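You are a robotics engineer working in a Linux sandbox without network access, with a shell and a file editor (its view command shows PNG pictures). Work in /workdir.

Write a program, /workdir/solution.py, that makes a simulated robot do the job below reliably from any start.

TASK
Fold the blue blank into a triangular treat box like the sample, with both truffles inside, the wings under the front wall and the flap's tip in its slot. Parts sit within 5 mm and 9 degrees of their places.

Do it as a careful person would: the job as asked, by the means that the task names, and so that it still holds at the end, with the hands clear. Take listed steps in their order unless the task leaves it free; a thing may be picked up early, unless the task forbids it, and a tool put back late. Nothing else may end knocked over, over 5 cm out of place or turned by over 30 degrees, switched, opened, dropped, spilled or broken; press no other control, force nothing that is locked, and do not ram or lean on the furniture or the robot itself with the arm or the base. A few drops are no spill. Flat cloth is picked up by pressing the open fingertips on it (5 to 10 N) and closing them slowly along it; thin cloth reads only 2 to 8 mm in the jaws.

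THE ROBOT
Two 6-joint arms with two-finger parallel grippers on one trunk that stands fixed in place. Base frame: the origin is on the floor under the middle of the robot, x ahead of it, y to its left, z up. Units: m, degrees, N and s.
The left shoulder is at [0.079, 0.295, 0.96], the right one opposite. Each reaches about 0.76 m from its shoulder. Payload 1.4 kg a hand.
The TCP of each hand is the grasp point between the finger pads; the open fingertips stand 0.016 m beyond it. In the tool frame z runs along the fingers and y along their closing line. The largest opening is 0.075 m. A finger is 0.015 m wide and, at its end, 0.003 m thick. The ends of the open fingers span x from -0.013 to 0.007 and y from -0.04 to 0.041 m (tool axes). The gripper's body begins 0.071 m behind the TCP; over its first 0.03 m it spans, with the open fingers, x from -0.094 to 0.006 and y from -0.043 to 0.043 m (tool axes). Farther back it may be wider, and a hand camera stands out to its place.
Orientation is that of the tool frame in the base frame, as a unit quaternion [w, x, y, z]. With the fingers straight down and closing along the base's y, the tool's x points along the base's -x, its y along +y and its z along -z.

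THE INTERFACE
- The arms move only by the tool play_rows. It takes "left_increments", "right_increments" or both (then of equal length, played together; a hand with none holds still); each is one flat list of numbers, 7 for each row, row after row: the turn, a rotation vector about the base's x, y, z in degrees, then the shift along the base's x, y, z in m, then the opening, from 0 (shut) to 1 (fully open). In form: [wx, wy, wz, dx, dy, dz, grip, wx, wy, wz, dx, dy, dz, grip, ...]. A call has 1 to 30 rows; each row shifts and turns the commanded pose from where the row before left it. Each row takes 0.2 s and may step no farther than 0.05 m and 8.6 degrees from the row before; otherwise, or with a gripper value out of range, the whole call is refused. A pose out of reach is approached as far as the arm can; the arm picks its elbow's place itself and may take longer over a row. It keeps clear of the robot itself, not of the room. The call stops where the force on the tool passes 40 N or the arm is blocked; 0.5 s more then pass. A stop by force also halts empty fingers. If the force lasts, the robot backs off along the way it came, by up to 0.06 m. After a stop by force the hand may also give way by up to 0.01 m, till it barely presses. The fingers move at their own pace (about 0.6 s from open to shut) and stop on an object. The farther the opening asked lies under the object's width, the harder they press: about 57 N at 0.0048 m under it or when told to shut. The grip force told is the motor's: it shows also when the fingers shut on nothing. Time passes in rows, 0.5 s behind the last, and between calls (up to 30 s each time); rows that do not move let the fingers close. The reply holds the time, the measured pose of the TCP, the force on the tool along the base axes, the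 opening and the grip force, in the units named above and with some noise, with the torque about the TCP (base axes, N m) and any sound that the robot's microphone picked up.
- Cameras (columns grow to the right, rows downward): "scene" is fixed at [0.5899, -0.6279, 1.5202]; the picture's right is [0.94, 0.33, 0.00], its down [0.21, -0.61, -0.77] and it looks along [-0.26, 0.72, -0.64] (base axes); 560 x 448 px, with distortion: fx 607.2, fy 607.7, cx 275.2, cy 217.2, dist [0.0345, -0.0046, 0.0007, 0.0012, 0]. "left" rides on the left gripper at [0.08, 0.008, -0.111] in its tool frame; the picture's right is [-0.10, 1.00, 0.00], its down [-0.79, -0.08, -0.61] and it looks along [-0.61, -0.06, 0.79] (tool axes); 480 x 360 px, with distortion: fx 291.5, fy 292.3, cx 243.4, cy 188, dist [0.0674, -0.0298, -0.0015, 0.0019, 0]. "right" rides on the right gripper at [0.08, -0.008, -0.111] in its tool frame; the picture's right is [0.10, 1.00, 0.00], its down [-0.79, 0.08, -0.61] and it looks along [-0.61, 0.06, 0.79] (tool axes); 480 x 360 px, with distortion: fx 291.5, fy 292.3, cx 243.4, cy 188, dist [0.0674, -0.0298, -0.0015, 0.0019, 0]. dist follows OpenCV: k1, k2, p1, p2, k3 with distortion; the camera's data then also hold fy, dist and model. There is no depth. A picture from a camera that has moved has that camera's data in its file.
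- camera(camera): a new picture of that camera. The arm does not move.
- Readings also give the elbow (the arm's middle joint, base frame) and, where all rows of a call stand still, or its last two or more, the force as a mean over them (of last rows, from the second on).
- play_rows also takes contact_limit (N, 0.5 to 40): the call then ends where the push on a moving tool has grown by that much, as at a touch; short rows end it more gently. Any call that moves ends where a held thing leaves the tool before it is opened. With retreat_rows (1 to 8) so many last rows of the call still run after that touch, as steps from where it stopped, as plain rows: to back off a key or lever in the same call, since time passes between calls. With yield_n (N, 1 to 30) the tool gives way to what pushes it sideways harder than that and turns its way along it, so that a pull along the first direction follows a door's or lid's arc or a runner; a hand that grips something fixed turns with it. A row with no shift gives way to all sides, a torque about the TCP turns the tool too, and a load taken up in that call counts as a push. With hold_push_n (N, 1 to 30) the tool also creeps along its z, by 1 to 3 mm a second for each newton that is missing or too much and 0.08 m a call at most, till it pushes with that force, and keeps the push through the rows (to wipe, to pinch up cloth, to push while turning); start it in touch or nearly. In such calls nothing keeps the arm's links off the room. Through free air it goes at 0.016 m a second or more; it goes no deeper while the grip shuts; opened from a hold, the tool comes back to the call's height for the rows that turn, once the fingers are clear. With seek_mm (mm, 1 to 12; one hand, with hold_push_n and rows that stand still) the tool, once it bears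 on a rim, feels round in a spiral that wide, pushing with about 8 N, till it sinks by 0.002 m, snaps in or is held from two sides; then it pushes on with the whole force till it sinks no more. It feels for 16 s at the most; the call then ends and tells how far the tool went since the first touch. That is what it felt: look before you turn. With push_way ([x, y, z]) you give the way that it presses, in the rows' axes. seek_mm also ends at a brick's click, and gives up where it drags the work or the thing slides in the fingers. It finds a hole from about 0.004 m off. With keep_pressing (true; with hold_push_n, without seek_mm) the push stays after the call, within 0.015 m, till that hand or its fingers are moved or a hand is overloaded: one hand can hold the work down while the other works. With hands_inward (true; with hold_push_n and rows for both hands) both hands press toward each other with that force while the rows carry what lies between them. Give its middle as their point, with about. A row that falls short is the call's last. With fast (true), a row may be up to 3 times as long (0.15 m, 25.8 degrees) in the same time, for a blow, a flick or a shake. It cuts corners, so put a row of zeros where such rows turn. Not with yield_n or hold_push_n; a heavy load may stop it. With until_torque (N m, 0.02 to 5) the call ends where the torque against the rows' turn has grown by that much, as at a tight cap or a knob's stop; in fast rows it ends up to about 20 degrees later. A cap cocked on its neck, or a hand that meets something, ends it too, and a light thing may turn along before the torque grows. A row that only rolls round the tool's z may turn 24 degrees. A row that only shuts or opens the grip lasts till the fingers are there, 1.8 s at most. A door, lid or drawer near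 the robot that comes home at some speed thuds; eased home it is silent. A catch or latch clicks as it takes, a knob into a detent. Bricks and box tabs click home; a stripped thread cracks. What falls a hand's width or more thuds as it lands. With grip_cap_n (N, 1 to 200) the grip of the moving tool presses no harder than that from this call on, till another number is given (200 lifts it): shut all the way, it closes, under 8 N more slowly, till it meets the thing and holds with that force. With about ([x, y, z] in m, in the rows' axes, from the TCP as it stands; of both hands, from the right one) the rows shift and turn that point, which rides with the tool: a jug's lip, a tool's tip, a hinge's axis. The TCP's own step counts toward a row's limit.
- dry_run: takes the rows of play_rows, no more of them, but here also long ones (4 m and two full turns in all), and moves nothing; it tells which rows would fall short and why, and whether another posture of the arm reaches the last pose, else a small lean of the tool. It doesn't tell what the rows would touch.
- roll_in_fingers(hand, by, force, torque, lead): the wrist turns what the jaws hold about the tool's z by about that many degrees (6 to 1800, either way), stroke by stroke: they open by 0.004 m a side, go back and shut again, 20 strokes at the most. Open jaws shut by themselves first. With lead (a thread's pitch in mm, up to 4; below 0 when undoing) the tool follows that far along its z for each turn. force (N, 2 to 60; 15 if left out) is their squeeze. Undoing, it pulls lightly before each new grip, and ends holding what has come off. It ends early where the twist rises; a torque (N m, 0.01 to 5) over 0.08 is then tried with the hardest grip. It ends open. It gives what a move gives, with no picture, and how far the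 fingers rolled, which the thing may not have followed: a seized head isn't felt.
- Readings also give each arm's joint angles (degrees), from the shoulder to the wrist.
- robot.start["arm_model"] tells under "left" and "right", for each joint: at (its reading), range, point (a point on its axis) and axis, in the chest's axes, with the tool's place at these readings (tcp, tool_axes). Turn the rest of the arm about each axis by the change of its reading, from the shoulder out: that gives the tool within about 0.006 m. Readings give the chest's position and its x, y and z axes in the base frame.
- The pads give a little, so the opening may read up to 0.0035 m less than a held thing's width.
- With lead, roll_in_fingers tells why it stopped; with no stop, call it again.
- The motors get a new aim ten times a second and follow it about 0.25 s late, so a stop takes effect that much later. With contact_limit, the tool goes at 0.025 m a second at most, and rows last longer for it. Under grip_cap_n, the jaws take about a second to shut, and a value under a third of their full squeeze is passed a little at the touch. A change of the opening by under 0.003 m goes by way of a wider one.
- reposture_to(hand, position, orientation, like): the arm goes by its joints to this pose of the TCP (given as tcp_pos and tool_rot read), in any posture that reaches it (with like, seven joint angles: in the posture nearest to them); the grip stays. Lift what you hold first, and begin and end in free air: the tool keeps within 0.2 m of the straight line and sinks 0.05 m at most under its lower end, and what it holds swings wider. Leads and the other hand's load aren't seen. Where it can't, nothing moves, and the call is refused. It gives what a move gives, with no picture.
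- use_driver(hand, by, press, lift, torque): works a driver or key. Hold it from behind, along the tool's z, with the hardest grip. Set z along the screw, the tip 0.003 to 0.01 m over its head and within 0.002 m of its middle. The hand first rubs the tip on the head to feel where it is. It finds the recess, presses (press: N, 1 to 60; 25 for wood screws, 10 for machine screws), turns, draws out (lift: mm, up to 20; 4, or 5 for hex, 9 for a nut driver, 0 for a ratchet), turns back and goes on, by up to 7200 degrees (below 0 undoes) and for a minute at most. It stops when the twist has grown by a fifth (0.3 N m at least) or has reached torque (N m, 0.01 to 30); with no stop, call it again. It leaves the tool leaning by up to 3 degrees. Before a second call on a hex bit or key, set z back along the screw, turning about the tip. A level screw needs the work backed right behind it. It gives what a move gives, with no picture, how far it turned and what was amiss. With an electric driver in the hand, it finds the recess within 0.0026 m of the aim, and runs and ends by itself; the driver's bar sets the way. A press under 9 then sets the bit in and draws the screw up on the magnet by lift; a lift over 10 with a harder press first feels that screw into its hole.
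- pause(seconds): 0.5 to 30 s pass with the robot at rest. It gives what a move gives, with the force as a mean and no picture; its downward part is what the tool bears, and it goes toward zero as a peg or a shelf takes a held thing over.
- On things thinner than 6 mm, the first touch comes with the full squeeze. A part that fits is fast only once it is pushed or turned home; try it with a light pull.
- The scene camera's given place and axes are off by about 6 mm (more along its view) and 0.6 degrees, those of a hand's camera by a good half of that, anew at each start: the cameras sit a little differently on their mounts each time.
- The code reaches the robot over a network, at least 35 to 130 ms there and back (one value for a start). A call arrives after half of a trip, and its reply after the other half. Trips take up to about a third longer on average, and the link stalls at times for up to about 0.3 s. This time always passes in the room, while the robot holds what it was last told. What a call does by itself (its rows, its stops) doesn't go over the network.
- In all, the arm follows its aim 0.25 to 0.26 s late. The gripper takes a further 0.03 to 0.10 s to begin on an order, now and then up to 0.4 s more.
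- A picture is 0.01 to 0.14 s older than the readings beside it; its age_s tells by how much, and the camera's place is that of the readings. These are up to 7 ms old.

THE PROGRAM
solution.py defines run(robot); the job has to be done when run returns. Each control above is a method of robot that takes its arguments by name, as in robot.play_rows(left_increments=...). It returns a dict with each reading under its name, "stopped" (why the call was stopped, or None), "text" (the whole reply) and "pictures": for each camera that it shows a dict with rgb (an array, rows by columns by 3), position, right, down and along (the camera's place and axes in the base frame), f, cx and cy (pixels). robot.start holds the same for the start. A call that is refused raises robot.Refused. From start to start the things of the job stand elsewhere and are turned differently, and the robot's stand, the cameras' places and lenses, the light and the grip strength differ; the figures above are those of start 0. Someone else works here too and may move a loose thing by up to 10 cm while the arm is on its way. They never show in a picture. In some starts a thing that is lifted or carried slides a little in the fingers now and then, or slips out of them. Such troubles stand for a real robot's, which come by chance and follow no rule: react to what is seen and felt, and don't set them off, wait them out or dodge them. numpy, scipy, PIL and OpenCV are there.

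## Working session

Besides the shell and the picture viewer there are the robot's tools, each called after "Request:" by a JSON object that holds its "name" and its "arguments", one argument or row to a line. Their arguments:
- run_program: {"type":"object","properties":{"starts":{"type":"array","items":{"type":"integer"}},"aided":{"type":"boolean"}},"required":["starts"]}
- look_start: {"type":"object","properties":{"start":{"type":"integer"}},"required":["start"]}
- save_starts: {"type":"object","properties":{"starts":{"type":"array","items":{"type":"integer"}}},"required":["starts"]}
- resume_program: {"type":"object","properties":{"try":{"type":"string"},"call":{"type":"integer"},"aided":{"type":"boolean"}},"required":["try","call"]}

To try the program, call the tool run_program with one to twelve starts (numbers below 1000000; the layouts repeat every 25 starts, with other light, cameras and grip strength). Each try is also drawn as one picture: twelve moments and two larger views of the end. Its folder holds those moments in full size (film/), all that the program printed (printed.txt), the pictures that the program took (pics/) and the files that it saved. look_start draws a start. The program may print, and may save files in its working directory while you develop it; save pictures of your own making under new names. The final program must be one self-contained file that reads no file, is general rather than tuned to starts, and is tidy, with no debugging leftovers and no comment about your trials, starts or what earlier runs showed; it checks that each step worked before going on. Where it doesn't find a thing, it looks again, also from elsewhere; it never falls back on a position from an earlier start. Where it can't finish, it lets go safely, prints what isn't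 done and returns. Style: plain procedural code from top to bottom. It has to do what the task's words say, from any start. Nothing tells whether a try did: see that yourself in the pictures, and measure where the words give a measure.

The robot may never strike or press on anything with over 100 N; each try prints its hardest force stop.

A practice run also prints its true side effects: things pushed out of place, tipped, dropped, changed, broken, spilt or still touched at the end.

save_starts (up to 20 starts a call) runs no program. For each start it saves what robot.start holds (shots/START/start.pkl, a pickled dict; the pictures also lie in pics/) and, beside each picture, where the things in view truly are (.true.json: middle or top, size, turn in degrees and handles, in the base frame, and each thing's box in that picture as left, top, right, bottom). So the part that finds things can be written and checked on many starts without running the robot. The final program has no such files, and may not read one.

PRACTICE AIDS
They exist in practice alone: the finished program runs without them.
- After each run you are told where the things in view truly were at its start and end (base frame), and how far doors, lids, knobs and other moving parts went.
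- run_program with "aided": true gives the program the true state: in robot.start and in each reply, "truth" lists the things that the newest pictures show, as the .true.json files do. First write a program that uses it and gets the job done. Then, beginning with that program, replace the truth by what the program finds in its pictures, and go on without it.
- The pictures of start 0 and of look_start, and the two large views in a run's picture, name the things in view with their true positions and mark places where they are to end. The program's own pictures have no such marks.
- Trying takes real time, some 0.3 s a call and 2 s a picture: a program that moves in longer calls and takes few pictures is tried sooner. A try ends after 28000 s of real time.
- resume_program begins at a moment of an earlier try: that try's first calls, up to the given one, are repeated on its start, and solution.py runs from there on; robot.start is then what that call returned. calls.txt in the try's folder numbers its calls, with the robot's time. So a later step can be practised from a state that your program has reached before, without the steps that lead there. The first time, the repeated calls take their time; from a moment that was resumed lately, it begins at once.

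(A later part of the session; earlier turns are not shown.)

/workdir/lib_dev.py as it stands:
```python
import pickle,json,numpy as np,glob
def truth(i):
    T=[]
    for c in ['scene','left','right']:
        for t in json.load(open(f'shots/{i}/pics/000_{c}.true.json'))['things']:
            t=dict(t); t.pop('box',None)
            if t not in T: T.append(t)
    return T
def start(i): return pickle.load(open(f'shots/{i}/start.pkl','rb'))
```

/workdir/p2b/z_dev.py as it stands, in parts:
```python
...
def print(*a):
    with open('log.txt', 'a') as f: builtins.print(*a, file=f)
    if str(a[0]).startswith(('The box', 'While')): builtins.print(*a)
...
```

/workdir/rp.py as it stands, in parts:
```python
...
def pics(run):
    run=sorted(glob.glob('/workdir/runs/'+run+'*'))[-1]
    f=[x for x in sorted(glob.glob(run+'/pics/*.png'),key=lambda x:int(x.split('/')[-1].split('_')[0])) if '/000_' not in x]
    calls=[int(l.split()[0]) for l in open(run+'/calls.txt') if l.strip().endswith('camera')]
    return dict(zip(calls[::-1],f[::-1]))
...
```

Request:
{"name": "run_program", "arguments": {
  "starts": [260,261,262,263,264,265,266,267,268,276],
  "aided": false
}}

```text
start 260: the program ran to its end; ended at 1605 s after 803 calls; force stops 1, the hardest at 40 N; side effects: none; picture: runs/125_start260/film.png
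truly, at the start (base frame, m): blue box blank middle [0.473, 0.157, 0.751], turned 18.0 degrees; gold truffle middle [0.514, -0.052, 0.764], turned -90.0 degrees; gold truffle middle [0.505, -0.096, 0.764], turned 93.0 degrees; blue box blank left end middle [0.407, 0.136, 0.751], turned to 0.0 degrees (shut 90.0, open 0.0); blue box blank left wing middle [0.403, 0.106, 0.751], turned to 0.0 degrees (shut 90.0, open 0.0); ruler middle [0.47, -0.48, 0.751], turned -10.0 degrees; blue box blank back middle [0.451, 0.225, 0.751], turned to 0.0 degrees (shut 120.0, open 0.0); blue box blank flap middle [0.434, 0.275, 0.751], turned to 0.0 degrees (shut 120.0, open 0.0); blue box blank tip middle [0.424, 0.305, 0.751], turned to 0.0 degrees (shut 90.0, open 0.0); blue box blank front middle [0.495, 0.091, 0.751], turned to 0.0 degrees (shut 120.0, open 0.0); blue box blank right end middle [0.539, 0.179, 0.751], turned to 0.0 degrees (shut 90.0, open 0.0); blue box blank right wing middle [0.559, 0.158, 0.751], turned to 0.0 degrees (shut 90.0, open 0.0); truffle dish middle [0.513, -0.081, 0.754], turned -90.0 degrees
truly, at the end (base frame, m): blue box blank middle [0.471, 0.293, 0.751], turned -18.0 degrees; gold truffle middle [0.495, 0.292, 0.761], turned 66.0 degrees; gold truffle middle [0.452, 0.31, 0.761], turned 120.0 degrees; blue box blank tip middle [0.482, 0.328, 0.856], turned to 97.9 degrees (shut 90.0, open 0.0); blue box blank flap middle [0.486, 0.342, 0.834], turned to 44.3 degrees (shut 120.0, open 0.0); ruler middle [0.47, -0.48, 0.751], turned -10.0 degrees; blue box blank left wing middle [0.416, 0.283, 0.783], turned to 0.4 degrees (shut 90.0, open 0.0); blue box blank left end middle [0.423, 0.308, 0.77], turned to 91.5 degrees (shut 90.0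, open 0.0); blue box blank back middle [0.485, 0.338, 0.785], turned to 70.6 degrees (shut 120.0, open 0.0); blue box blank front middle [0.451, 0.232, 0.768], turned to 30.0 degrees (shut 120.0, open 0.0); blue box blank right wing middle [0.502, 0.263, 0.778], turned to 78.8 degrees (shut 90.0, open 0.0); blue box blank right end middle [0.517, 0.278, 0.77], turned to 92.4 degrees (shut 90.0, open 0.0); finished sample box middle [0.57, 0.494, 0.782], turned -118.0 degrees; kitchen scale tare button middle [0.654, -0.515, 0.769], slid to -0.0 (shut 0.0, open 0.002); blue card snippet middle [0.659, -0.289, 0.75], turned 160.0 degrees; long blue card offcut middle [0.661, 0.471, 0.75], its own corners [[0.635, 0.523, 0.75], [0.66, 0.433, 0.75], [0.686, 0.456, 0.75], [0.686, 0.456, 0.75]], 100% lying open
truly, parts that move: blue box blank left end turns from 90 (shut) to 0 (open) degrees: 0 at the start, 0 to 167.1 on the way, 91.5 at the end; blue box blank left wing turns from 90 (shut) to 0 (open) degrees: 0 at the start, -7 to 0.9 on the way, 0.4 at the end; blue box blank back turns from 120 (shut) to 0 (open) degrees: 0 at the start, 0 to 120.6 on the way, 70.6 at the end; blue box blank flap turns from 120 (shut) to 0 (open) degrees: 0 at the start, -0.2 to 89.6 on the way, 44.3 at the end; blue box blank tip turns from 90 (shut) to 0 (open) degrees: 0 at the start, 0 to 172 on the way, 97.9 at the end; blue box blank front turns from 120 (shut) to 0 (open) degrees: 0 at the start, 0 to 55.7 on the way, 30 at the end; blue box blank right end turns from 90 (shut) to 0 (open) degrees: 0 at the start, 0 to 167.2 on the way, 92.4 at the end; blue box blank right wing turns from 90 (shut) to 0 (open) degrees: 0 at the start, -7.6 to 160.1 on the way, 78.8 at the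 end
folding the ends: the arm was stopped in row 7 (left hand): the held thing left the tool; the commanded pose is now the measured one
shutting the box: the arm was stopped in row 6 (right hand): the force on the tool passed its limit at 40 N (the readings are from after the stop); the commanded pose is now the measured one
The box is not finished; 2 of 2 truffles are inside. Stopped while shutting the box: it did not work in 8 tries.

start 261: the program ran to its end; ended at 870 s after 494 calls; force stops 0; side effects: none; picture: runs/125_start261/film.png
truly, at the start (base frame, m): blue box blank middle [0.51, 0.149, 0.751], turned 18.0 degrees; gold truffle middle [0.486, -0.022, 0.764], turned -22.0 degrees; gold truffle middle [0.437, -0.085, 0.764], turned -115.0 degrees; blue box blank left end middle [0.444, 0.128, 0.751], turned to 0.0 degrees (shut 90.0, open 0.0); blue box blank left wing middle [0.439, 0.099, 0.751], turned to 0.0 degrees (shut 90.0, open 0.0); blue box blank flap middle [0.472, 0.267, 0.751], turned to 0.0 degrees (shut 120.0, open 0.0); blue box blank back middle [0.488, 0.217, 0.751], turned to 0.0 degrees (shut 120.0, open 0.0); blue box blank tip middle [0.462, 0.297, 0.751], turned to 0.0 degrees (shut 90.0, open 0.0); ruler middle [0.47, -0.48, 0.751], turned -10.0 degrees; blue box blank front middle [0.531, 0.083, 0.751], turned to 0.0 degrees (shut 120.0, open 0.0); blue box blank right end middle [0.576, 0.171, 0.751], turned to 0.0 degrees (shut 90.0, open 0.0); blue box blank right wing middle [0.596, 0.149, 0.751], turned to 0.0 degrees (shut 90.0, open 0.0); truffle dish middle [0.449, -0.059, 0.754], turned -115.0 degrees; finished sample box middle [0.523, 0.483, 0.782], turned -105.0 degrees; base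 of the mint box middle [0.723, 0.193, 0.774], turned to -0.0 degrees (shut 0.0, open 19.0); right side of the mint box middle [0.727, 0.158, 0.766], turned to 0.0 degrees (shut 0.0, open 19.0)
truly, at the end (base frame, m): blue box blank middle [0.491, 0.153, 0.751], turned -21.0 degrees; ruler middle [0.47, -0.48, 0.751], turned -10.0 degrees; finished sample box middle [0.523, 0.483, 0.782], turned -105.0 degrees; blue box blank left end middle [0.446, 0.17, 0.77], turned to 93.8 degrees (shut 90.0, open 0.0); blue box blank back middle [0.497, 0.168, 0.782], turned to 120.5 degrees (shut 120.0, open 0.0); blue box blank flap middle [0.488, 0.143, 0.798], turned to 120.3 degrees (shut 120.0, open 0.0); blue box blank front middle [0.485, 0.136, 0.78], turned to 119.7 degrees (shut 120.0, open 0.0); kitchen scale tare button middle [0.654, -0.515, 0.769], slid to -0.0 (shut 0.0, open 0.002); blue box blank right end middle [0.537, 0.136, 0.77], turned to 91.9 degrees (shut 90.0, open 0.0); long blue card offcut middle [0.661, 0.471, 0.75], its own corners [[0.635, 0.523, 0.75], [0.66, 0.433, 0.75], [0.686, 0.456, 0.75], [0.686, 0.456, 0.75]], 100% lying open; truffle dish middle [0.449, -0.059, 0.754], turned -115.0 degrees; kitchen scale middle [0.74, -0.46, 0.759], turned -90.0 degrees
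truly, parts that move: blue box blank left end turns from 90 (shut) to 0 (open) degrees: 0 at the start, 0 to 165.4 on the way, 93.8 at the end; blue box blank left wing turns from 90 (shut) to 0 (open) degrees: 0 at the start, -6.3 to 156.8 on the way, 86.8 at the end; blue box blank flap turns from 120 (shut) to 0 (open) degrees: 0 at the start, -0.5 to 120.3 on the way, 120.3 at the end; blue box blank back turns from 120 (shut) to 0 (open) degrees: 0 at the start, 0 to 120.6 on the way, 120.5 at the end; blue box blank tip turns from 90 (shut) to 0 (open) degrees: 0 at the start, 0 to 172 on the way, 96.9 at the end; blue box blank front turns from 120 (shut) to 0 (open) degrees: 0 at the start, 0 to 120.4 on the way, 119.7 at the end; blue box blank right end turns from 90 (shut) to 0 (open) degrees: 0 at the start, 0 to 167 on the way, 91.9 at the end; blue box blank right wing turns from 90 (shut) to 0 (open) degrees: 0 at the start, -6.6 to 152.4 on the way, 87.8 at the end
The box is shut with both truffles inside.

start 262: the program ran to its end; ended at 829 s after 452 calls; force stops 0; side effects: none; picture: runs/125_start262/film.png
truly, at the start (base frame, m): blue box blank middle [0.557, 0.214, 0.751], turned 14.0 degrees; gold truffle middle [0.557, -0.045, 0.764], turned -100.0 degrees; gold truffle middle [0.53, -0.094, 0.764], turned -56.0 degrees; blue box blank left wing middle [0.483, 0.169, 0.751], turned to 0.0 degrees (shut 90.0, open 0.0); blue box blank left end middle [0.49, 0.198, 0.751], turned to 0.0 degrees (shut 90.0, open 0.0); blue box blank back middle [0.54, 0.283, 0.751], turned to 0.0 degrees (shut 120.0, open 0.0); blue box blank flap middle [0.528, 0.335, 0.751], turned to 0.0 degrees (shut 120.0, open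 0.0); blue box blank tip middle [0.52, 0.365, 0.751], turned to 0.0 degrees (shut 90.0, open 0.0); blue box blank front middle [0.573, 0.147, 0.751], turned to 0.0 degrees (shut 120.0, open 0.0); ruler middle [0.52, -0.48, 0.751], turned -10.0 degrees; blue box blank right end middle [0.624, 0.231, 0.751], turned to 0.0 degrees (shut 90.0, open 0.0); blue box blank right wing middle [0.643, 0.208, 0.751], turned to 0.0 degrees (shut 90.0, open 0.0); truffle dish middle [0.552, -0.074, 0.754], turned -100.0 degrees; finished sample box middle [0.6, 0.492, 0.782], turned -80.0 degrees
truly, at the end (base frame, m): blue box blank middle [0.485, 0.189, 0.751], turned -30.0 degrees; ruler middle [0.52, -0.48, 0.751], turned -10.0 degrees; blue box blank left end middle [0.442, 0.214, 0.77], turned to 92.6 degrees (shut 90.0, open 0.0); blue box blank back middle [0.493, 0.203, 0.782], turned to 120.5 degrees (shut 120.0, open 0.0); blue box blank flap middle [0.48, 0.18, 0.798], turned to 119.4 degrees (shut 120.0, open 0.0); blue box blank front middle [0.476, 0.173, 0.78], turned to 119.4 degrees (shut 120.0, open 0.0); finished sample box middle [0.6, 0.492, 0.782], turned -80.0 degrees; blue box blank right end middle [0.528, 0.164, 0.77], turned to 91.9 degrees (shut 90.0, open 0.0); kitchen scale tare button middle [0.704, -0.515, 0.769], slid to -0.0 (shut 0.0, open 0.002); long blue card offcut middle [0.711, 0.471, 0.75], its own corners [[0.685, 0.523, 0.75], [0.71, 0.432, 0.75], [0.736, 0.456, 0.75], [0.736, 0.456, 0.75]], 100% lying open; truffle dish middle [0.552, -0.074, 0.754], turned -100.0 degrees
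truly, parts that move: blue box blank left wing turns from 90 (shut) to 0 (open) degrees: 0 at the start, -8.7 to 154.6 on the way, 87.3 at the end; blue box blank left end turns from 90 (shut) to 0 (open) degrees: 0 at the start, 0 to 167.3 on the way, 92.6 at the end; blue box blank back turns from 120 (shut) to 0 (open) degrees: 0 at the start, 0 to 120.6 on the way, 120.5 at the end; blue box blank flap turns from 120 (shut) to 0 (open) degrees: 0 at the start, -1.5 to 119.4 on the way, 119.4 at the end; blue box blank tip turns from 90 (shut) to 0 (open) degrees: 0 at the start, 0 to 172 on the way, 97.6 at the end; blue box blank front turns from 120 (shut) to 0 (open) degrees: 0 at the start, 0 to 120.4 on the way, 119.4 at the end; blue box blank right end turns from 90 (shut) to 0 (open) degrees: 0 at the start, 0 to 166.5 on the way, 91.9 at the end; blue box blank right wing turns from 90 (shut) to 0 (open) degrees: 0 at the start, -4.6 to 154.6 on the way, 87.6 at the end
The box is shut with both truffles inside.

start 263: the program ran to its end; ended at 903 s after 504 calls; force stops 0; side effects: none; picture: runs/125_start263/film.png
truly, at the start (base frame, m): blue box blank middle [0.461, 0.222, 0.751], turned 30.0 degrees; gold truffle middle [0.485, 0.013, 0.764], turned -92.0 degrees; gold truffle middle [0.483, -0.045, 0.764], turned -92.0 degrees; ruler middle [0.47, -0.43, 0.751], turned -10.0 degrees; finished sample box middle [0.53, 0.526, 0.782], turned -83.0 degrees; blue box blank tip middle [0.384, 0.357, 0.751], turned to 0.0 degrees (shut 90.0, open 0.0); blue box blank flap middle [0.4, 0.33, 0.751], turned to 0.0 degrees (shut 120.0, open 0.0); blue box blank back middle [0.426, 0.284, 0.751], turned to 0.0 degrees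 (shut 120.0, open 0.0); kitchen scale tare button middle [0.654, -0.465, 0.769], slid to -0.0 (shut 0.0, open 0.002); long blue card offcut middle [0.661, 0.521, 0.75], its own corners [[0.635, 0.573, 0.75], [0.66, 0.482, 0.75], [0.686, 0.506, 0.75], [0.686, 0.506, 0.75]], 100% lying open
truly, at the end (base frame, m): ruler middle [0.47, -0.43, 0.751], turned -10.0 degrees; blue box blank left end middle [0.408, 0.224, 0.77], turned to 93.5 degrees (shut 90.0, open 0.0); blue box blank back middle [0.458, 0.214, 0.782], turned to 120.6 degrees (shut 120.0, open 0.0); blue box blank flap middle [0.445, 0.191, 0.798], turned to 120.3 degrees (shut 120.0, open 0.0); finished sample box middle [0.53, 0.526, 0.782], turned -83.0 degrees; blue box blank front middle [0.441, 0.184, 0.78], turned to 119.8 degrees (shut 120.0, open 0.0); blue box blank right end middle [0.493, 0.176, 0.77], turned to 93.6 degrees (shut 90.0, open 0.0); kitchen scale tare button middle [0.654, -0.465, 0.769], slid to -0.0 (shut 0.0, open 0.002); long blue card offcut middle [0.661, 0.521, 0.75], its own corners [[0.635, 0.573, 0.75], [0.66, 0.482, 0.75], [0.686, 0.506, 0.75], [0.686, 0.506, 0.75]], 100% lying open; kitchen scale middle [0.74, -0.41, 0.759], turned -90.0 degrees
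truly, parts that move: blue box blank tip turns from 90 (shut) to 0 (open) degrees: 0 at the start, 0 to 172 on the way, 95.7 at the end; blue box blank flap turns from 120 (shut) to 0 (open) degrees: 0 at the start, -0.2 to 120.3 on the way, 120.3 at the end; blue box blank back turns from 120 (shut) to 0 (open) degrees: 0 at the start, 0 to 120.6 on the way, 120.6 at the end; kitchen scale tare button slides from 0 (shut) to 2 (open) mm: -0 at the start, -0 to -0 on the way, -0 at the end; strip of glue dots on the roll turns from 45 (shut) to -60 (open) degrees: -0 at the start, -0 to -0 on the way, -0 at the end; blue box blank right end turns from 90 (shut) to 0 (open) degrees: 0 at the start, 0 to 163.4 on the way, 93.6 at the end; blue box blank right wing turns from 90 (shut) to 0 (open) degrees: 0 at the start, -1.2 to 154.5 on the way, 87 at the end; blue box blank left end turns from 90 (shut) to 0 (open) degrees: 0 at the start, 0 to 167.5 on the way, 93.5 at the end
putting the truffles in: the arm was stopped in row 4 (right hand): the held thing left the tool; the commanded pose is now the measured one
putting the truffles in: the truffle is not where it was
The box is shut with both truffles inside.

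start 264: the program ran to its end; ended at 870 s after 467 calls; force stops 0; side effects: none; picture: runs/125_start264/film.png
truly, at the start (base frame, m): blue box blank middle [0.488, 0.209, 0.751], turned 36.0 degrees; gold truffle middle [0.467, 0.011, 0.764], turned -106.0 degrees; gold truffle middle [0.451, -0.045, 0.764], turned -106.0 degrees; blue box blank flap middle [0.415, 0.309, 0.751], turned to 0.0 degrees (shut 120.0, open 0.0); blue box blank tip middle [0.397, 0.335, 0.751], turned to 0.0 degrees (shut 90.0, open 0.0); blue box blank back middle [0.446, 0.266, 0.751], turned to 0.0 degrees (shut 120.0, open 0.0); blue box blank left end middle [0.432, 0.168, 0.751], turned to 0.0 degrees (shut 90.0, open 0.0); blue box blank left wing middle [0.437, 0.139, 0.751], turned to 0.0 degrees (shut 90.0, open 0.0); ruler middle [0.42, -0.43, 0.751], turned -10.0 degrees; blue box blank right end middle [0.544, 0.25, 0.751], turned to 0.0 degrees (shut 90.0, open 0.0); blue box blank front middle [0.528, 0.153, 0.751], turned to 0.0 degrees (shut 120.0, open 0.0); blue box blank right wing middle [0.57, 0.236, 0.751], turned to 0.0 degrees (shut 90.0, open 0.0); truffle dish middle [0.459, -0.017, 0.754], turned -106.0 degrees; finished sample box middle [0.443, 0.552, 0.782], turned -94.0 degrees; base of the mint box middle [0.673, 0.243, 0.774], turned to -0.0 degrees (shut 0.0, open 19.0); kitchen scale tare button middle [0.604, -0.465, 0.769], slid to -0.0 (shut 0.0, open 0.002)
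truly, at the end (base frame, m): blue box blank middle [0.458, 0.189, 0.751], turned -19.0 degrees; ruler middle [0.42, -0.43, 0.751], turned -10.0 degrees; finished sample box middle [0.443, 0.552, 0.782], turned -94.0 degrees; blue box blank left end middle [0.411, 0.205, 0.77], turned to 93.1 degrees (shut 90.0, open 0.0); blue box blank back middle [0.463, 0.205, 0.782], turned to 120.6 degrees (shut 120.0, open 0.0); blue box blank flap middle [0.454, 0.179, 0.798], turned to 120.6 degrees (shut 120.0, open 0.0); blue box blank front middle [0.452, 0.172, 0.78], turned to 120.2 degrees (shut 120.0, open 0.0); kitchen scale tare button middle [0.604, -0.465, 0.769], slid to -0.0 (shut 0.0, open 0.002); blue box blank right end middle [0.504, 0.173, 0.77], turned to 92.6 degrees (shut 90.0, open 0.0); kitchen scale middle [0.69, -0.41, 0.759], turned -90.0 degrees; base of the mint box middle [0.673, 0.243, 0.774], turned to -0.0 degrees (shut 0.0, open 19.0); taped front base flap of the blue box middle [0.699, 0.311, 0.77], turned to 0.1 degrees (shut 90.0, open 0.0); back base flap of the blue box middle [0.699, 0.344, 0.754], turned to -0.1 degrees (shut 90.0, open 0.0); left base tab of the blue box middle [0.725, 0.35, 0.767], turned to 90.2 degrees (shut 90.0, open 0.0); front of the mint box middle [0.696, 0.221, 0.78], turned to -0.0 degrees (shut 0.0, open 19.0); left side of the blue box middle [0.748, 0.362, 0.774], turned to 1.6 degrees (shut -95.0, open 0.0)
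truly, parts that move: blue box blank flap turns from 120 (shut) to 0 (open) degrees: 0 at the start, -0.1 to 120.6 on the way, 120.6 at the end; blue box blank tip turns from 90 (shut) to 0 (open) degrees: 0 at the start, 0 to 172 on the way, 95.6 at the end; blue box blank back turns from 120 (shut) to 0 (open) degrees: 0 at the start, 0 to 120.6 on the way, 120.6 at the end; blue box blank left end turns from 90 (shut) to 0 (open) degrees: 0 at the start, 0 to 165.7 on the way, 93.1 at the end; blue box blank left wing turns from 90 (shut) to 0 (open) degrees: 0 at the start, -1.5 to 156 on the way, 87.7 at the end; blue box blank right end turns from 90 (shut) to 0 (open) degrees: 0 at the start, 0 to 166.4 on the way, 92.6 at the end; blue box blank front turns from 120 (shut) to 0 (open) degrees: 0 at the start, 0 to 120.4 on the way, 120.2 at the end; blue box blank right wing turns from 90 (shut) to 0 (open) degrees: 0 at the start, -4.2 to 155.5 on the way, 88 at the end
putting the truffles in: the arm was stopped in row 5 (right hand): the held thing left the tool; the commanded pose is now the measured one
The box is shut with both truffles inside.

start 265: the program ran to its end; ended at 947 s after 525 calls; force stops 0; side effects: none; picture: runs/125_start265/film.png
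truly, at the start (base frame, m): blue box blank middle [0.554, 0.16, 0.751], turned 37.0 degrees; gold truffle middle [0.533, -0.103, 0.764], turned -104.0 degrees; gold truffle middle [0.52, -0.16, 0.764], turned -104.0 degrees; ruler middle [0.52, -0.53, 0.751], turned -10.0 degrees; blue box blank tip middle [0.459, 0.284, 0.751], turned to 0.0 degrees (shut 90.0, open 0.0); blue box blank flap middle [0.478, 0.259, 0.751], turned to 0.0 degrees (shut 120.0, open 0.0); finished sample box middle [0.586, 0.443, 0.782], turned -67.0 degrees; blue box blank back middle [0.51, 0.217, 0.751], turned to 0.0 degrees (shut 120.0, open 0.0)
truly, at the end (base frame, m): blue box blank middle [0.505, 0.161, 0.751], turned -28.0 degrees; blue box blank left end middle [0.461, 0.184, 0.77], turned to 91.4 degrees (shut 90.0, open 0.0); ruler middle [0.52, -0.53, 0.751], turned -10.0 degrees; blue box blank back middle [0.512, 0.175, 0.782], turned to 120.4 degrees (shut 120.0, open 0.0); blue box blank flap middle [0.5, 0.152, 0.798], turned to 120.6 degrees (shut 120.0, open 0.0); blue box blank front middle [0.496, 0.145, 0.78], turned to 120.2 degrees (shut 120.0, open 0.0); blue box blank right end middle [0.548, 0.138, 0.77], turned to 92.3 degrees (shut 90.0, open 0.0); truffle dish middle [0.526, -0.131, 0.754], turned -104.0 degrees; kitchen scale tare button middle [0.704, -0.565, 0.769], slid to -0.0 (shut 0.0, open 0.002)
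truly, parts that move: blue box blank tip turns from 90 (shut) to 0 (open) degrees: 0 at the start, 0 to 172 on the way, 92.5 at the end; blue box blank flap turns from 120 (shut) to 0 (open) degrees: 0 at the start, -0.6 to 120.6 on the way, 120.6 at the end; blue box blank back turns from 120 (shut) to 0 (open) degrees: 0 at the start, 0 to 120.6 on the way, 120.4 at the end; kitchen scale tare button slides from 0 (shut) to 2 (open) mm: -0 at the start, -0 to -0 on the way, -0 at the end; strip of glue dots on the roll turns from 45 (shut) to -60 (open) degrees: -0 at the start, -0 to -0 on the way, -0 at the end; blue box blank right end turns from 90 (shut) to 0 (open) degrees: 0 at the start, 0 to 166.2 on the way, 92.3 at the end; blue box blank left end turns from 90 (shut) to 0 (open) degrees: 0 at the start, 0 to 165.7 on the way, 91.4 at the end; blue box blank right wing turns from 90 (shut) to 0 (open) degrees: 0 at the start, -3.2 to 151.3 on the way, 88.1 at the end
The box is shut with both truffles inside.

start 266: the program ran to its end; ended at 853 s after 478 calls; force stops 0; side effects: none; picture: runs/125_start266/film.png
truly, at the start (base frame, m): blue box blank middle [0.501, 0.081, 0.751], turned 1.0 degrees; gold truffle middle [0.47, -0.118, 0.764], turned 166.0 degrees; gold truffle middle [0.445, -0.159, 0.764], turned -98.0 degrees; finished sample box middle [0.511, 0.407, 0.782], turned -74.0 degrees; ruler middle [0.47, -0.58, 0.751], turned -10.0 degrees; blue box blank tip middle [0.498, 0.237, 0.751], turned to 0.0 degrees (shut 90.0, open 0.0); blue box blank flap middle [0.499, 0.205, 0.751], turned to 0.0 degrees (shut 120.0, open 0.0); blue box blank back middle [0.5, 0.152, 0.751], turned to 0.0 degrees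 (shut 120.0, open 0.0); long blue card offcut middle [0.661, 0.371, 0.75], its own corners [[0.635, 0.423, 0.75], [0.66, 0.332, 0.75], [0.686, 0.356, 0.75], [0.686, 0.356, 0.75]], 100% lying open; blue box blank left end middle [0.431, 0.081, 0.751], turned to 0.0 degrees (shut 90.0, open 0.0)
truly, at the end (base frame, m): blue box blank middle [0.461, 0.071, 0.751], turned -28.0 degrees; finished sample box middle [0.511, 0.407, 0.782], turned -74.0 degrees; ruler middle [0.47, -0.58, 0.751], turned -10.0 degrees; blue box blank left end middle [0.418, 0.095, 0.77], turned to 92.1 degrees (shut 90.0, open 0.0); blue box blank back middle [0.469, 0.086, 0.782], turned to 120.5 degrees (shut 120.0, open 0.0); blue box blank flap middle [0.456, 0.063, 0.798], turned to 120.8 degrees (shut 120.0, open 0.0); truffle dish middle [0.461, -0.126, 0.754], turned -101.0 degrees; blue box blank front middle [0.453, 0.056, 0.78], turned to 120.4 degrees (shut 120.0, open 0.0); kitchen scale tare button middle [0.654, -0.615, 0.769], slid to -0.0 (shut 0.0, open 0.002); blue box blank right end middle [0.505, 0.048, 0.77], turned to 91.6 degrees (shut 90.0, open 0.0)
truly, parts that move: blue box blank tip turns from 90 (shut) to 0 (open) degrees: 0 at the start, 0 to 172 on the way, 96.8 at the end; blue box blank flap turns from 120 (shut) to 0 (open) degrees: 0 at the start, -0.2 to 120.8 on the way, 120.8 at the end; blue box blank back turns from 120 (shut) to 0 (open) degrees: 0 at the start, 0 to 120.6 on the way, 120.5 at the end; blue box blank left end turns from 90 (shut) to 0 (open) degrees: 0 at the start, 0 to 166.5 on the way, 92.1 at the end; strip of glue dots on the roll turns from 45 (shut) to -60 (open) degrees: -0 at the start, -0 to -0 on the way, -0 at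 the end; blue box blank front turns from 120 (shut) to 0 (open) degrees: 0 at the start, 0 to 120.4 on the way, 120.4 at the end; kitchen scale tare button slides from 0 (shut) to 2 (open) mm: -0 at the start, -0 to -0 on the way, -0 at the end; blue box blank left wing turns from 90 (shut) to 0 (open) degrees: 0 at the start, -4.6 to 153.3 on the way, 88.7 at the end
The box is shut with both truffles inside.

start 267: the program ran to its end; ended at 882 s after 481 calls; force stops 0; side effects: none; picture: runs/125_start267/film.png
truly, at the start (base frame, m): blue box blank middle [0.421, 0.11, 0.751], turned 6.0 degrees; gold truffle middle [0.416, -0.143, 0.764], turned -86.0 degrees; gold truffle middle [0.423, -0.214, 0.764], turned -85.0 degrees; ruler middle [0.42, -0.58, 0.751], turned -10.0 degrees; finished sample box middle [0.474, 0.365, 0.782], turned -92.0 degrees; blue box blank tip middle [0.405, 0.265, 0.751], turned to 0.0 degrees (shut 90.0, open 0.0); blue box blank flap middle [0.408, 0.234, 0.751], turned to 0.0 degrees (shut 120.0, open 0.0); blue box blank back middle [0.414, 0.181, 0.751], turned to 0.0 degrees (shut 120.0, open 0.0); truffle dish middle [0.42, -0.185, 0.754], turned -85.0 degrees; long blue card offcut middle [0.611, 0.371, 0.75], its own corners [[0.585, 0.423, 0.75], [0.61, 0.332, 0.75], [0.636, 0.356, 0.75], [0.636, 0.356, 0.75]], 100% lying open; blue box blank left end middle [0.352, 0.104, 0.751], turned to 0.0 degrees (shut 90.0, open 0.0); blue box blank left wing middle [0.342, 0.076, 0.751], turned to 0.0 degrees (shut 90.0, open 0.0)
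truly, at the end (base frame, m): blue box blank middle [0.443, 0.116, 0.751], turned -26.0 degrees; finished sample box middle [0.474, 0.365, 0.782], turned -92.0 degrees; ruler middle [0.42, -0.58, 0.751], turned -10.0 degrees; truffle dish middle [0.42, -0.185, 0.754], turned -85.0 degrees; blue box blank left end middle [0.399, 0.138, 0.77], turned to 91.9 degrees (shut 90.0, open 0.0); long blue card offcut middle [0.611, 0.371, 0.75], its own corners [[0.585, 0.423, 0.75], [0.61, 0.332, 0.75], [0.636, 0.356, 0.75], [0.636, 0.356, 0.75]], 100% lying open; blue box blank back middle [0.451, 0.131, 0.782], turned to 120.5 degrees (shut 120.0, open 0.0); blue box blank flap middle [0.439, 0.107, 0.798], turned to 120.8 degrees (shut 120.0, open 0.0); blue box blank front middle [0.435, 0.1, 0.78], turned to 120.4 degrees (shut 120.0, open 0.0); kitchen scale tare button middle [0.604, -0.615, 0.769], slid to -0.0 (shut 0.0, open 0.002); blue box blank right end middle [0.488, 0.095, 0.77], turned to 91.7 degrees (shut 90.0, open 0.0); floral paper triangle middle [0.708, 0.341, 0.75], its own corners [[0.671, 0.355, 0.75], [0.709, 0.301, 0.75], [0.709, 0.301, 0.75], [0.745, 0.367, 0.75]], 100% lying open; kitchen scale middle [0.69, -0.56, 0.759], turned -90.0 degrees
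truly, parts that move: blue box blank tip turns from 90 (shut) to 0 (open) degrees: 0 at the start, 0 to 172 on the way, 93.4 at the end; blue box blank flap turns from 120 (shut) to 0 (open) degrees: 0 at the start, -0.6 to 120.9 on the way, 120.8 at the end; blue box blank back turns from 120 (shut) to 0 (open) degrees: 0 at the start, 0 to 120.6 on the way, 120.5 at the end; blue box blank left end turns from 90 (shut) to 0 (open) degrees: 0 at the start, 0 to 165.5 on the way, 91.9 at the end; blue box blank left wing turns from 90 (shut) to 0 (open) degrees: 0 at the start, -0.6 to 154.9 on the way, 88.9 at the end; strip of glue dots on the roll turns from 45 (shut) to -60 (open) degrees: -0 at the start, -0 to -0 on the way, -0 at the end; blue box blank front turns from 120 (shut) to 0 (open) degrees: 0 at the start, 0 to 120.5 on the way, 120.4 at the end; kitchen scale tare button slides from 0 (shut) to 2 (open) mm: -0 at the start, -0 to -0 on the way, -0 at the end
The box is shut with both truffles inside.

start 268: the program ran to its end; ended at 924 s after 521 calls; force stops 0; side effects: none; picture: runs/125_start268/film.png
truly, at the start (base frame, m): blue box blank middle [0.523, 0.042, 0.751], turned 5.0 degrees; gold truffle middle [0.515, -0.201, 0.764], turned -98.0 degrees; gold truffle middle [0.496, -0.293, 0.764], turned 64.0 degrees; finished sample box middle [0.553, 0.325, 0.782], turned -58.0 degrees; ruler middle [0.47, -0.63, 0.751], turned -10.0 degrees; blue box blank tip middle [0.509, 0.196, 0.751], turned to 0.0 degrees (shut 90.0, open 0.0); blue box blank flap middle [0.512, 0.165, 0.751], turned to 0.0 degrees (shut 120.0, open 0.0); blue box blank back middle [0.517, 0.113, 0.751], turned to 0.0 degrees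 (shut 120.0, open 0.0); long blue card offcut middle [0.661, 0.321, 0.75], its own corners [[0.635, 0.373, 0.75], [0.66, 0.282, 0.75], [0.686, 0.306, 0.75], [0.686, 0.306, 0.75]], 100% lying open; truffle dish middle [0.506, -0.25, 0.754], turned -109.0 degrees
truly, at the end (base frame, m): finished sample box middle [0.553, 0.325, 0.782], turned -58.0 degrees; truffle dish middle [0.506, -0.25, 0.754], turned -109.0 degrees; ruler middle [0.47, -0.63, 0.751], turned -10.0 degrees; blue box blank left end middle [0.456, 0.079, 0.77], turned to 91.6 degrees (shut 90.0, open 0.0); blue box blank back middle [0.507, 0.068, 0.782], turned to 120.5 degrees (shut 120.0, open 0.0); blue box blank flap middle [0.494, 0.045, 0.798], turned to 120.5 degrees (shut 120.0, open 0.0); blue box blank front middle [0.49, 0.038, 0.78], turned to 120.1 degrees (shut 120.0, open 0.0); kitchen scale tare button middle [0.654, -0.665, 0.769], slid to -0.0 (shut 0.0, open 0.002); strip of glue dots on the roll middle [0.752, -0.39, 0.763], turned to -0.0 degrees (shut 45.0, open -60.0)
truly, parts that move: blue box blank tip turns from 90 (shut) to 0 (open) degrees: 0 at the start, 0 to 172 on the way, 93.6 at the end; blue box blank flap turns from 120 (shut) to 0 (open) degrees: 0 at the start, -0.6 to 120.5 on the way, 120.5 at the end; blue box blank back turns from 120 (shut) to 0 (open) degrees: 0 at the start, 0 to 120.6 on the way, 120.5 at the end; blue box blank front turns from 120 (shut) to 0 (open) degrees: 0 at the start, 0 to 120.4 on the way, 120.1 at the end; strip of glue dots on the roll turns from 45 (shut) to -60 (open) degrees: -0 at the start, -0 to -0 on the way, -0 at the end; blue box blank left wing turns from 90 (shut) to 0 (open) degrees: 0 at the start,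 -4.7 to 147.4 on the way, 88.2 at the end; blue box blank left end turns from 90 (shut) to 0 (open) degrees: 0 at the start, 0 to 166.5 on the way, 91.6 at the end; blue box blank right wing turns from 90 (shut) to 0 (open) degrees: 0 at the start, -6.1 to 158.2 on the way, 88.3 at the end
folding the left wing: the fingers did not get around the left end
The box is shut with both truffles inside.

start 276: the program ran to its end; ended at 1023 s after 557 calls; force stops 0; side effects: none; picture: runs/125_start276/film.png
truly, at the start (base frame, m): blue box blank middle [0.524, 0.085, 0.751], turned 20.0 degrees; gold truffle middle [0.521, -0.147, 0.764], turned -111.0 degrees; gold truffle middle [0.518, -0.2, 0.764], turned 156.0 degrees; truffle dish middle [0.511, -0.174, 0.754], turned -111.0 degrees; blue box blank left wing middle [0.456, 0.033, 0.751], turned to 0.0 degrees (shut 90.0, open 0.0); finished sample box middle [0.576, 0.419, 0.782], turned -93.0 degrees; blue box blank tip middle [0.472, 0.232, 0.751], turned to 0.0 degrees (shut 90.0, open 0.0); blue box blank left end middle [0.459, 0.062, 0.751], turned to 0.0 degrees (shut 90.0, open 0.0); blue box blank flap middle [0.482, 0.202, 0.751], turned to 0.0 degrees (shut 120.0, open 0.0); blue box blank front middle [0.547, 0.02, 0.751], turned to 0.0 degrees (shut 120.0, open 0.0); blue box blank back middle [0.5, 0.152, 0.751], turned to 0.0 degrees (shut 120.0, open 0.0)
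truly, at the end (base frame, m): blue box blank middle [0.499, 0.091, 0.751], turned -23.0 degrees; finished sample box middle [0.576, 0.419, 0.782], turned -93.0 degrees; ruler middle [0.52, -0.58, 0.751], turned -10.0 degrees; truffle dish middle [0.511, -0.174, 0.754], turned -111.0 degrees; blue box blank left end middle [0.454, 0.11, 0.77], turned to 92.2 degrees (shut 90.0, open 0.0); blue box blank back middle [0.506, 0.106, 0.782], turned to 120.5 degrees (shut 120.0, open 0.0); blue box blank flap middle [0.495, 0.082, 0.798], turned to 120.8 degrees (shut 120.0, open 0.0); blue box blank front middle [0.492, 0.074, 0.78], turned to 120.4 degrees (shut 120.0, open 0.0); blue card snippet middle [0.704, -0.345, 0.75], turned 40.0 degrees; blue box blank right end middle [0.546, 0.072, 0.77], turned to 89.8 degrees (shut 90.0, open 0.0); blue card snippet middle [0.734, -0.32, 0.75], turned -70.0 degrees; kitchen scale tare button middle [0.704, -0.615, 0.769], slid to -0.0 (shut 0.0, open 0.002)
truly, parts that move: blue box blank left wing turns from 90 (shut) to 0 (open) degrees: 0 at the start, -6.6 to 155.9 on the way, 88.7 at the end; blue box blank tip turns from 90 (shut) to 0 (open) degrees: 0 at the start, 0 to 172 on the way, 93.3 at the end; blue box blank left end turns from 90 (shut) to 0 (open) degrees: 0 at the start, 0 to 167 on the way, 92.2 at the end; blue box blank flap turns from 120 (shut) to 0 (open) degrees: 0 at the start, 0 to 120.8 on the way, 120.8 at the end; blue box blank front turns from 120 (shut) to 0 (open) degrees: 0 at the start, 0 to 120.5 on the way, 120.4 at the end; blue box blank back turns from 120 (shut) to 0 (open) degrees: 0 at the start, 0 to 120.6 on the way, 120.5 at the end; strip of glue dots on the roll turns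 from 45 (shut) to -60 (open) degrees: -0 at the start, -0 to -0 on the way, -0 at the end; kitchen scale tare button slides from 0 (shut) to 2 (open) mm: -0 at the start, -0 to -0 on the way, -0 at the end
folding the ends: the fingers did not get around the right end
The box is shut with both truffles inside.
```

```bash
cd /workdir; cmp solution.py final_v6.py && cmp solution.py runs/125_start261/solution.py && echo same; python3 - <<'E'
from rp import *
ims=[]
for s in (261,262,263,264,265,266,267,268,276):
    P=pics('125_start%d'%s); c=max(k for k in P if 'right' in P[k]); im=cv2.imread(P[c])[0:200,130:400]
    im=cv2.resize(im,None,fx=1.6,fy=1.6,interpolation=cv2.INTER_CUBIC); cv2.putText(im,str(s),(5,20),0,0.7,(0,255,255),2); ims.append(im)
cv2.imwrite('b.png',np.vstack([np.hstack(ims[i:i+3]) for i in (0,3,6)]))
P=pics('125_start260'); print([c for c in sorted(P) if 120<c<330])
ims=[]
for s in (261,262,263,264,265,266,267,268,276):
    P=pics('125_start%d'%s); L=sorted(k for k in P if 'right' in P[k]); 
    gaps=[a for a,b in zip(sorted(P),sorted(P)[1:]) if b-a>15]; c=max(k for k in L if k<gaps[-1]-4)
    im=cv2.imread(P[c])[0:240,100:400]; cv2.putText(im,'%d #%d'%(s,c),(5,20),0,0.6,(0,255,255),2); ims.append(im)
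cv2.imwrite('c.png',np.vstack([np.hstack(ims[i:i+3]) for i in (0,3,6)]))
E
```

```text
same
[121, 133, 135, 146, 148, 150, 159, 161, 163, 174, 176, 178, 189, 191, 202, 204, 215, 217, 228, 230, 240, 242, 244, 252, 254, 256, 266, 268, 270, 282, 284, 286, 288, 298, 300, 302, 311, 313, 315, 324, 326, 328]
```

View /workdir/b.png

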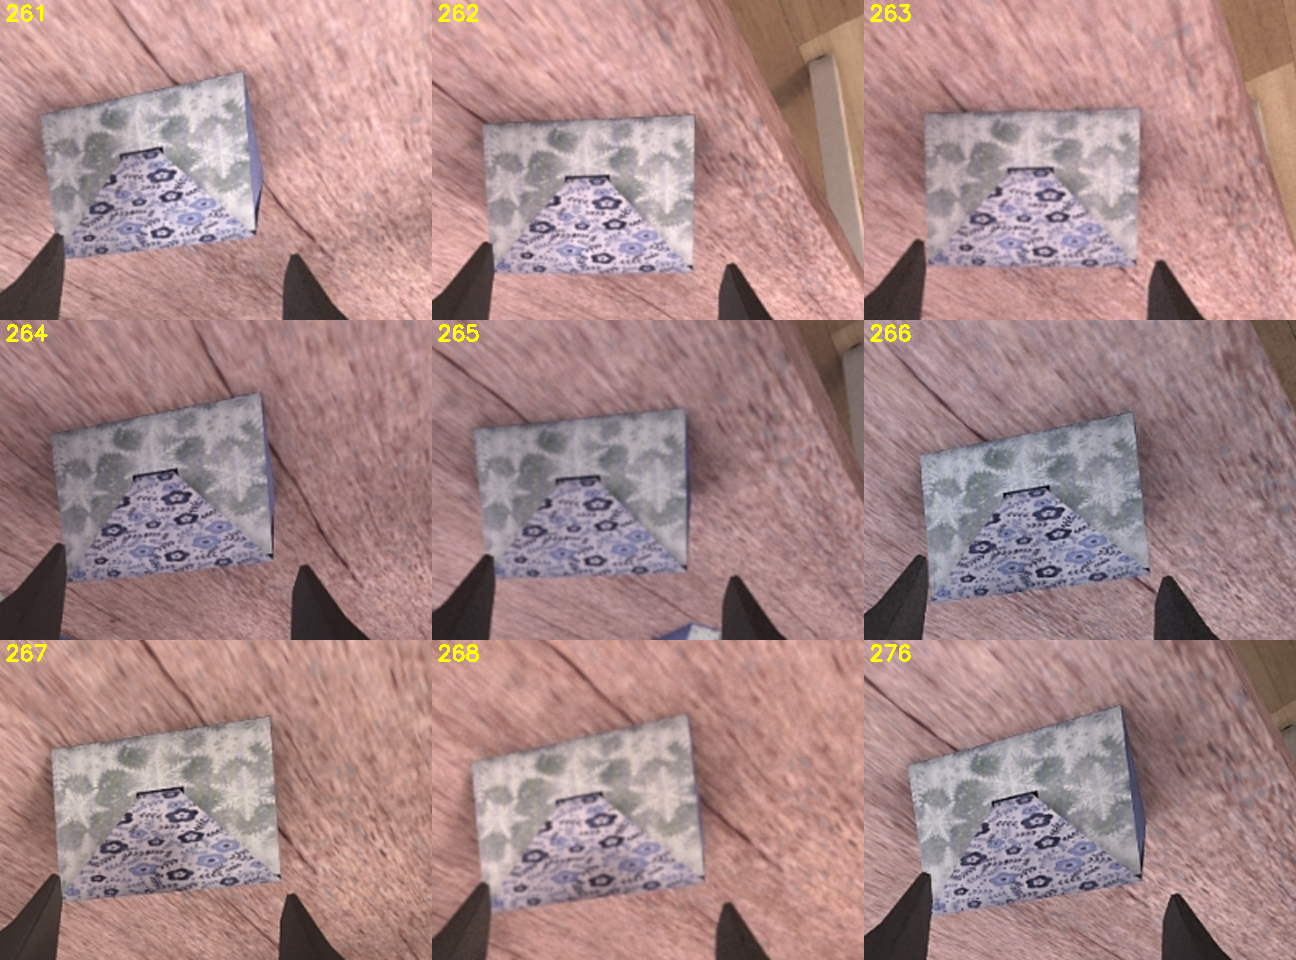

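View /workdir/c.png

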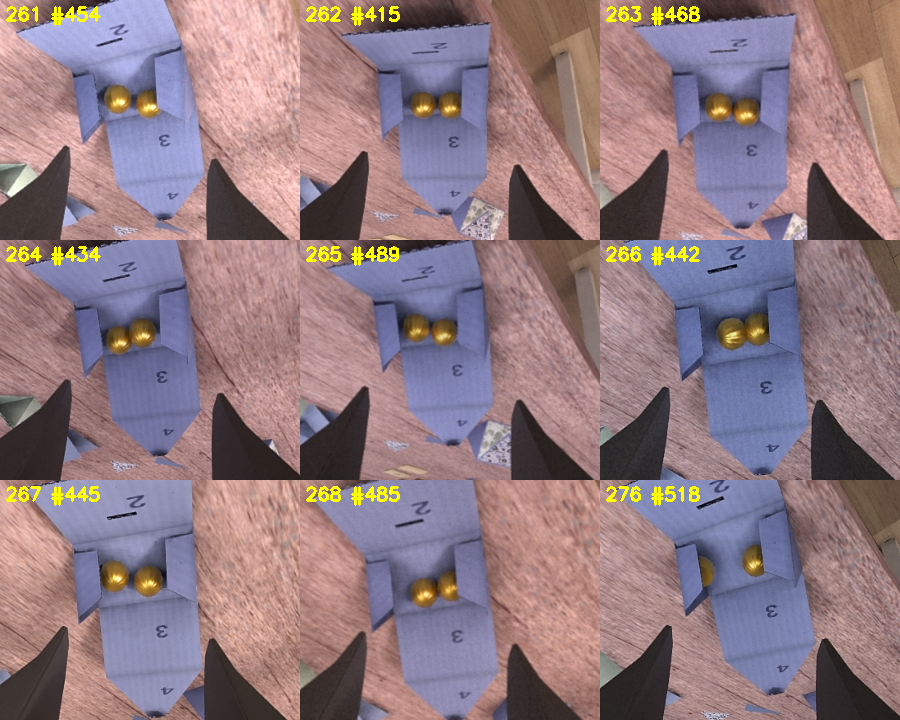

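View /workdir/runs/125_start260/film.png

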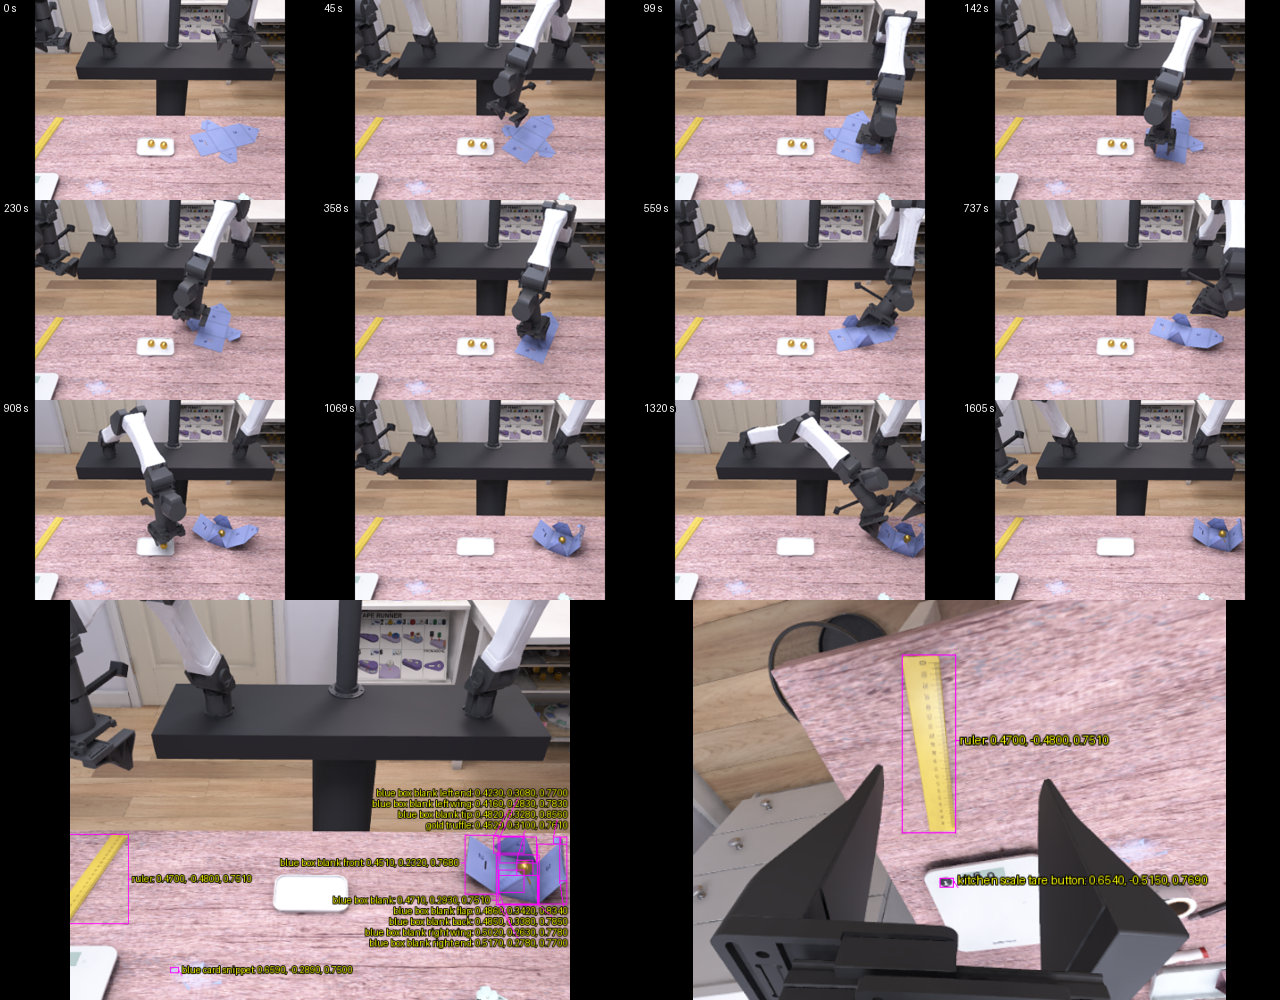

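```bash
cd /workdir && cmp solution.py final_v6.py && echo "solution.py is the tested build" && python3 -c "import ast;ast.parse(open('solution.py').read());print('parses')"
```

```text
solution.py is the tested build
parses
```

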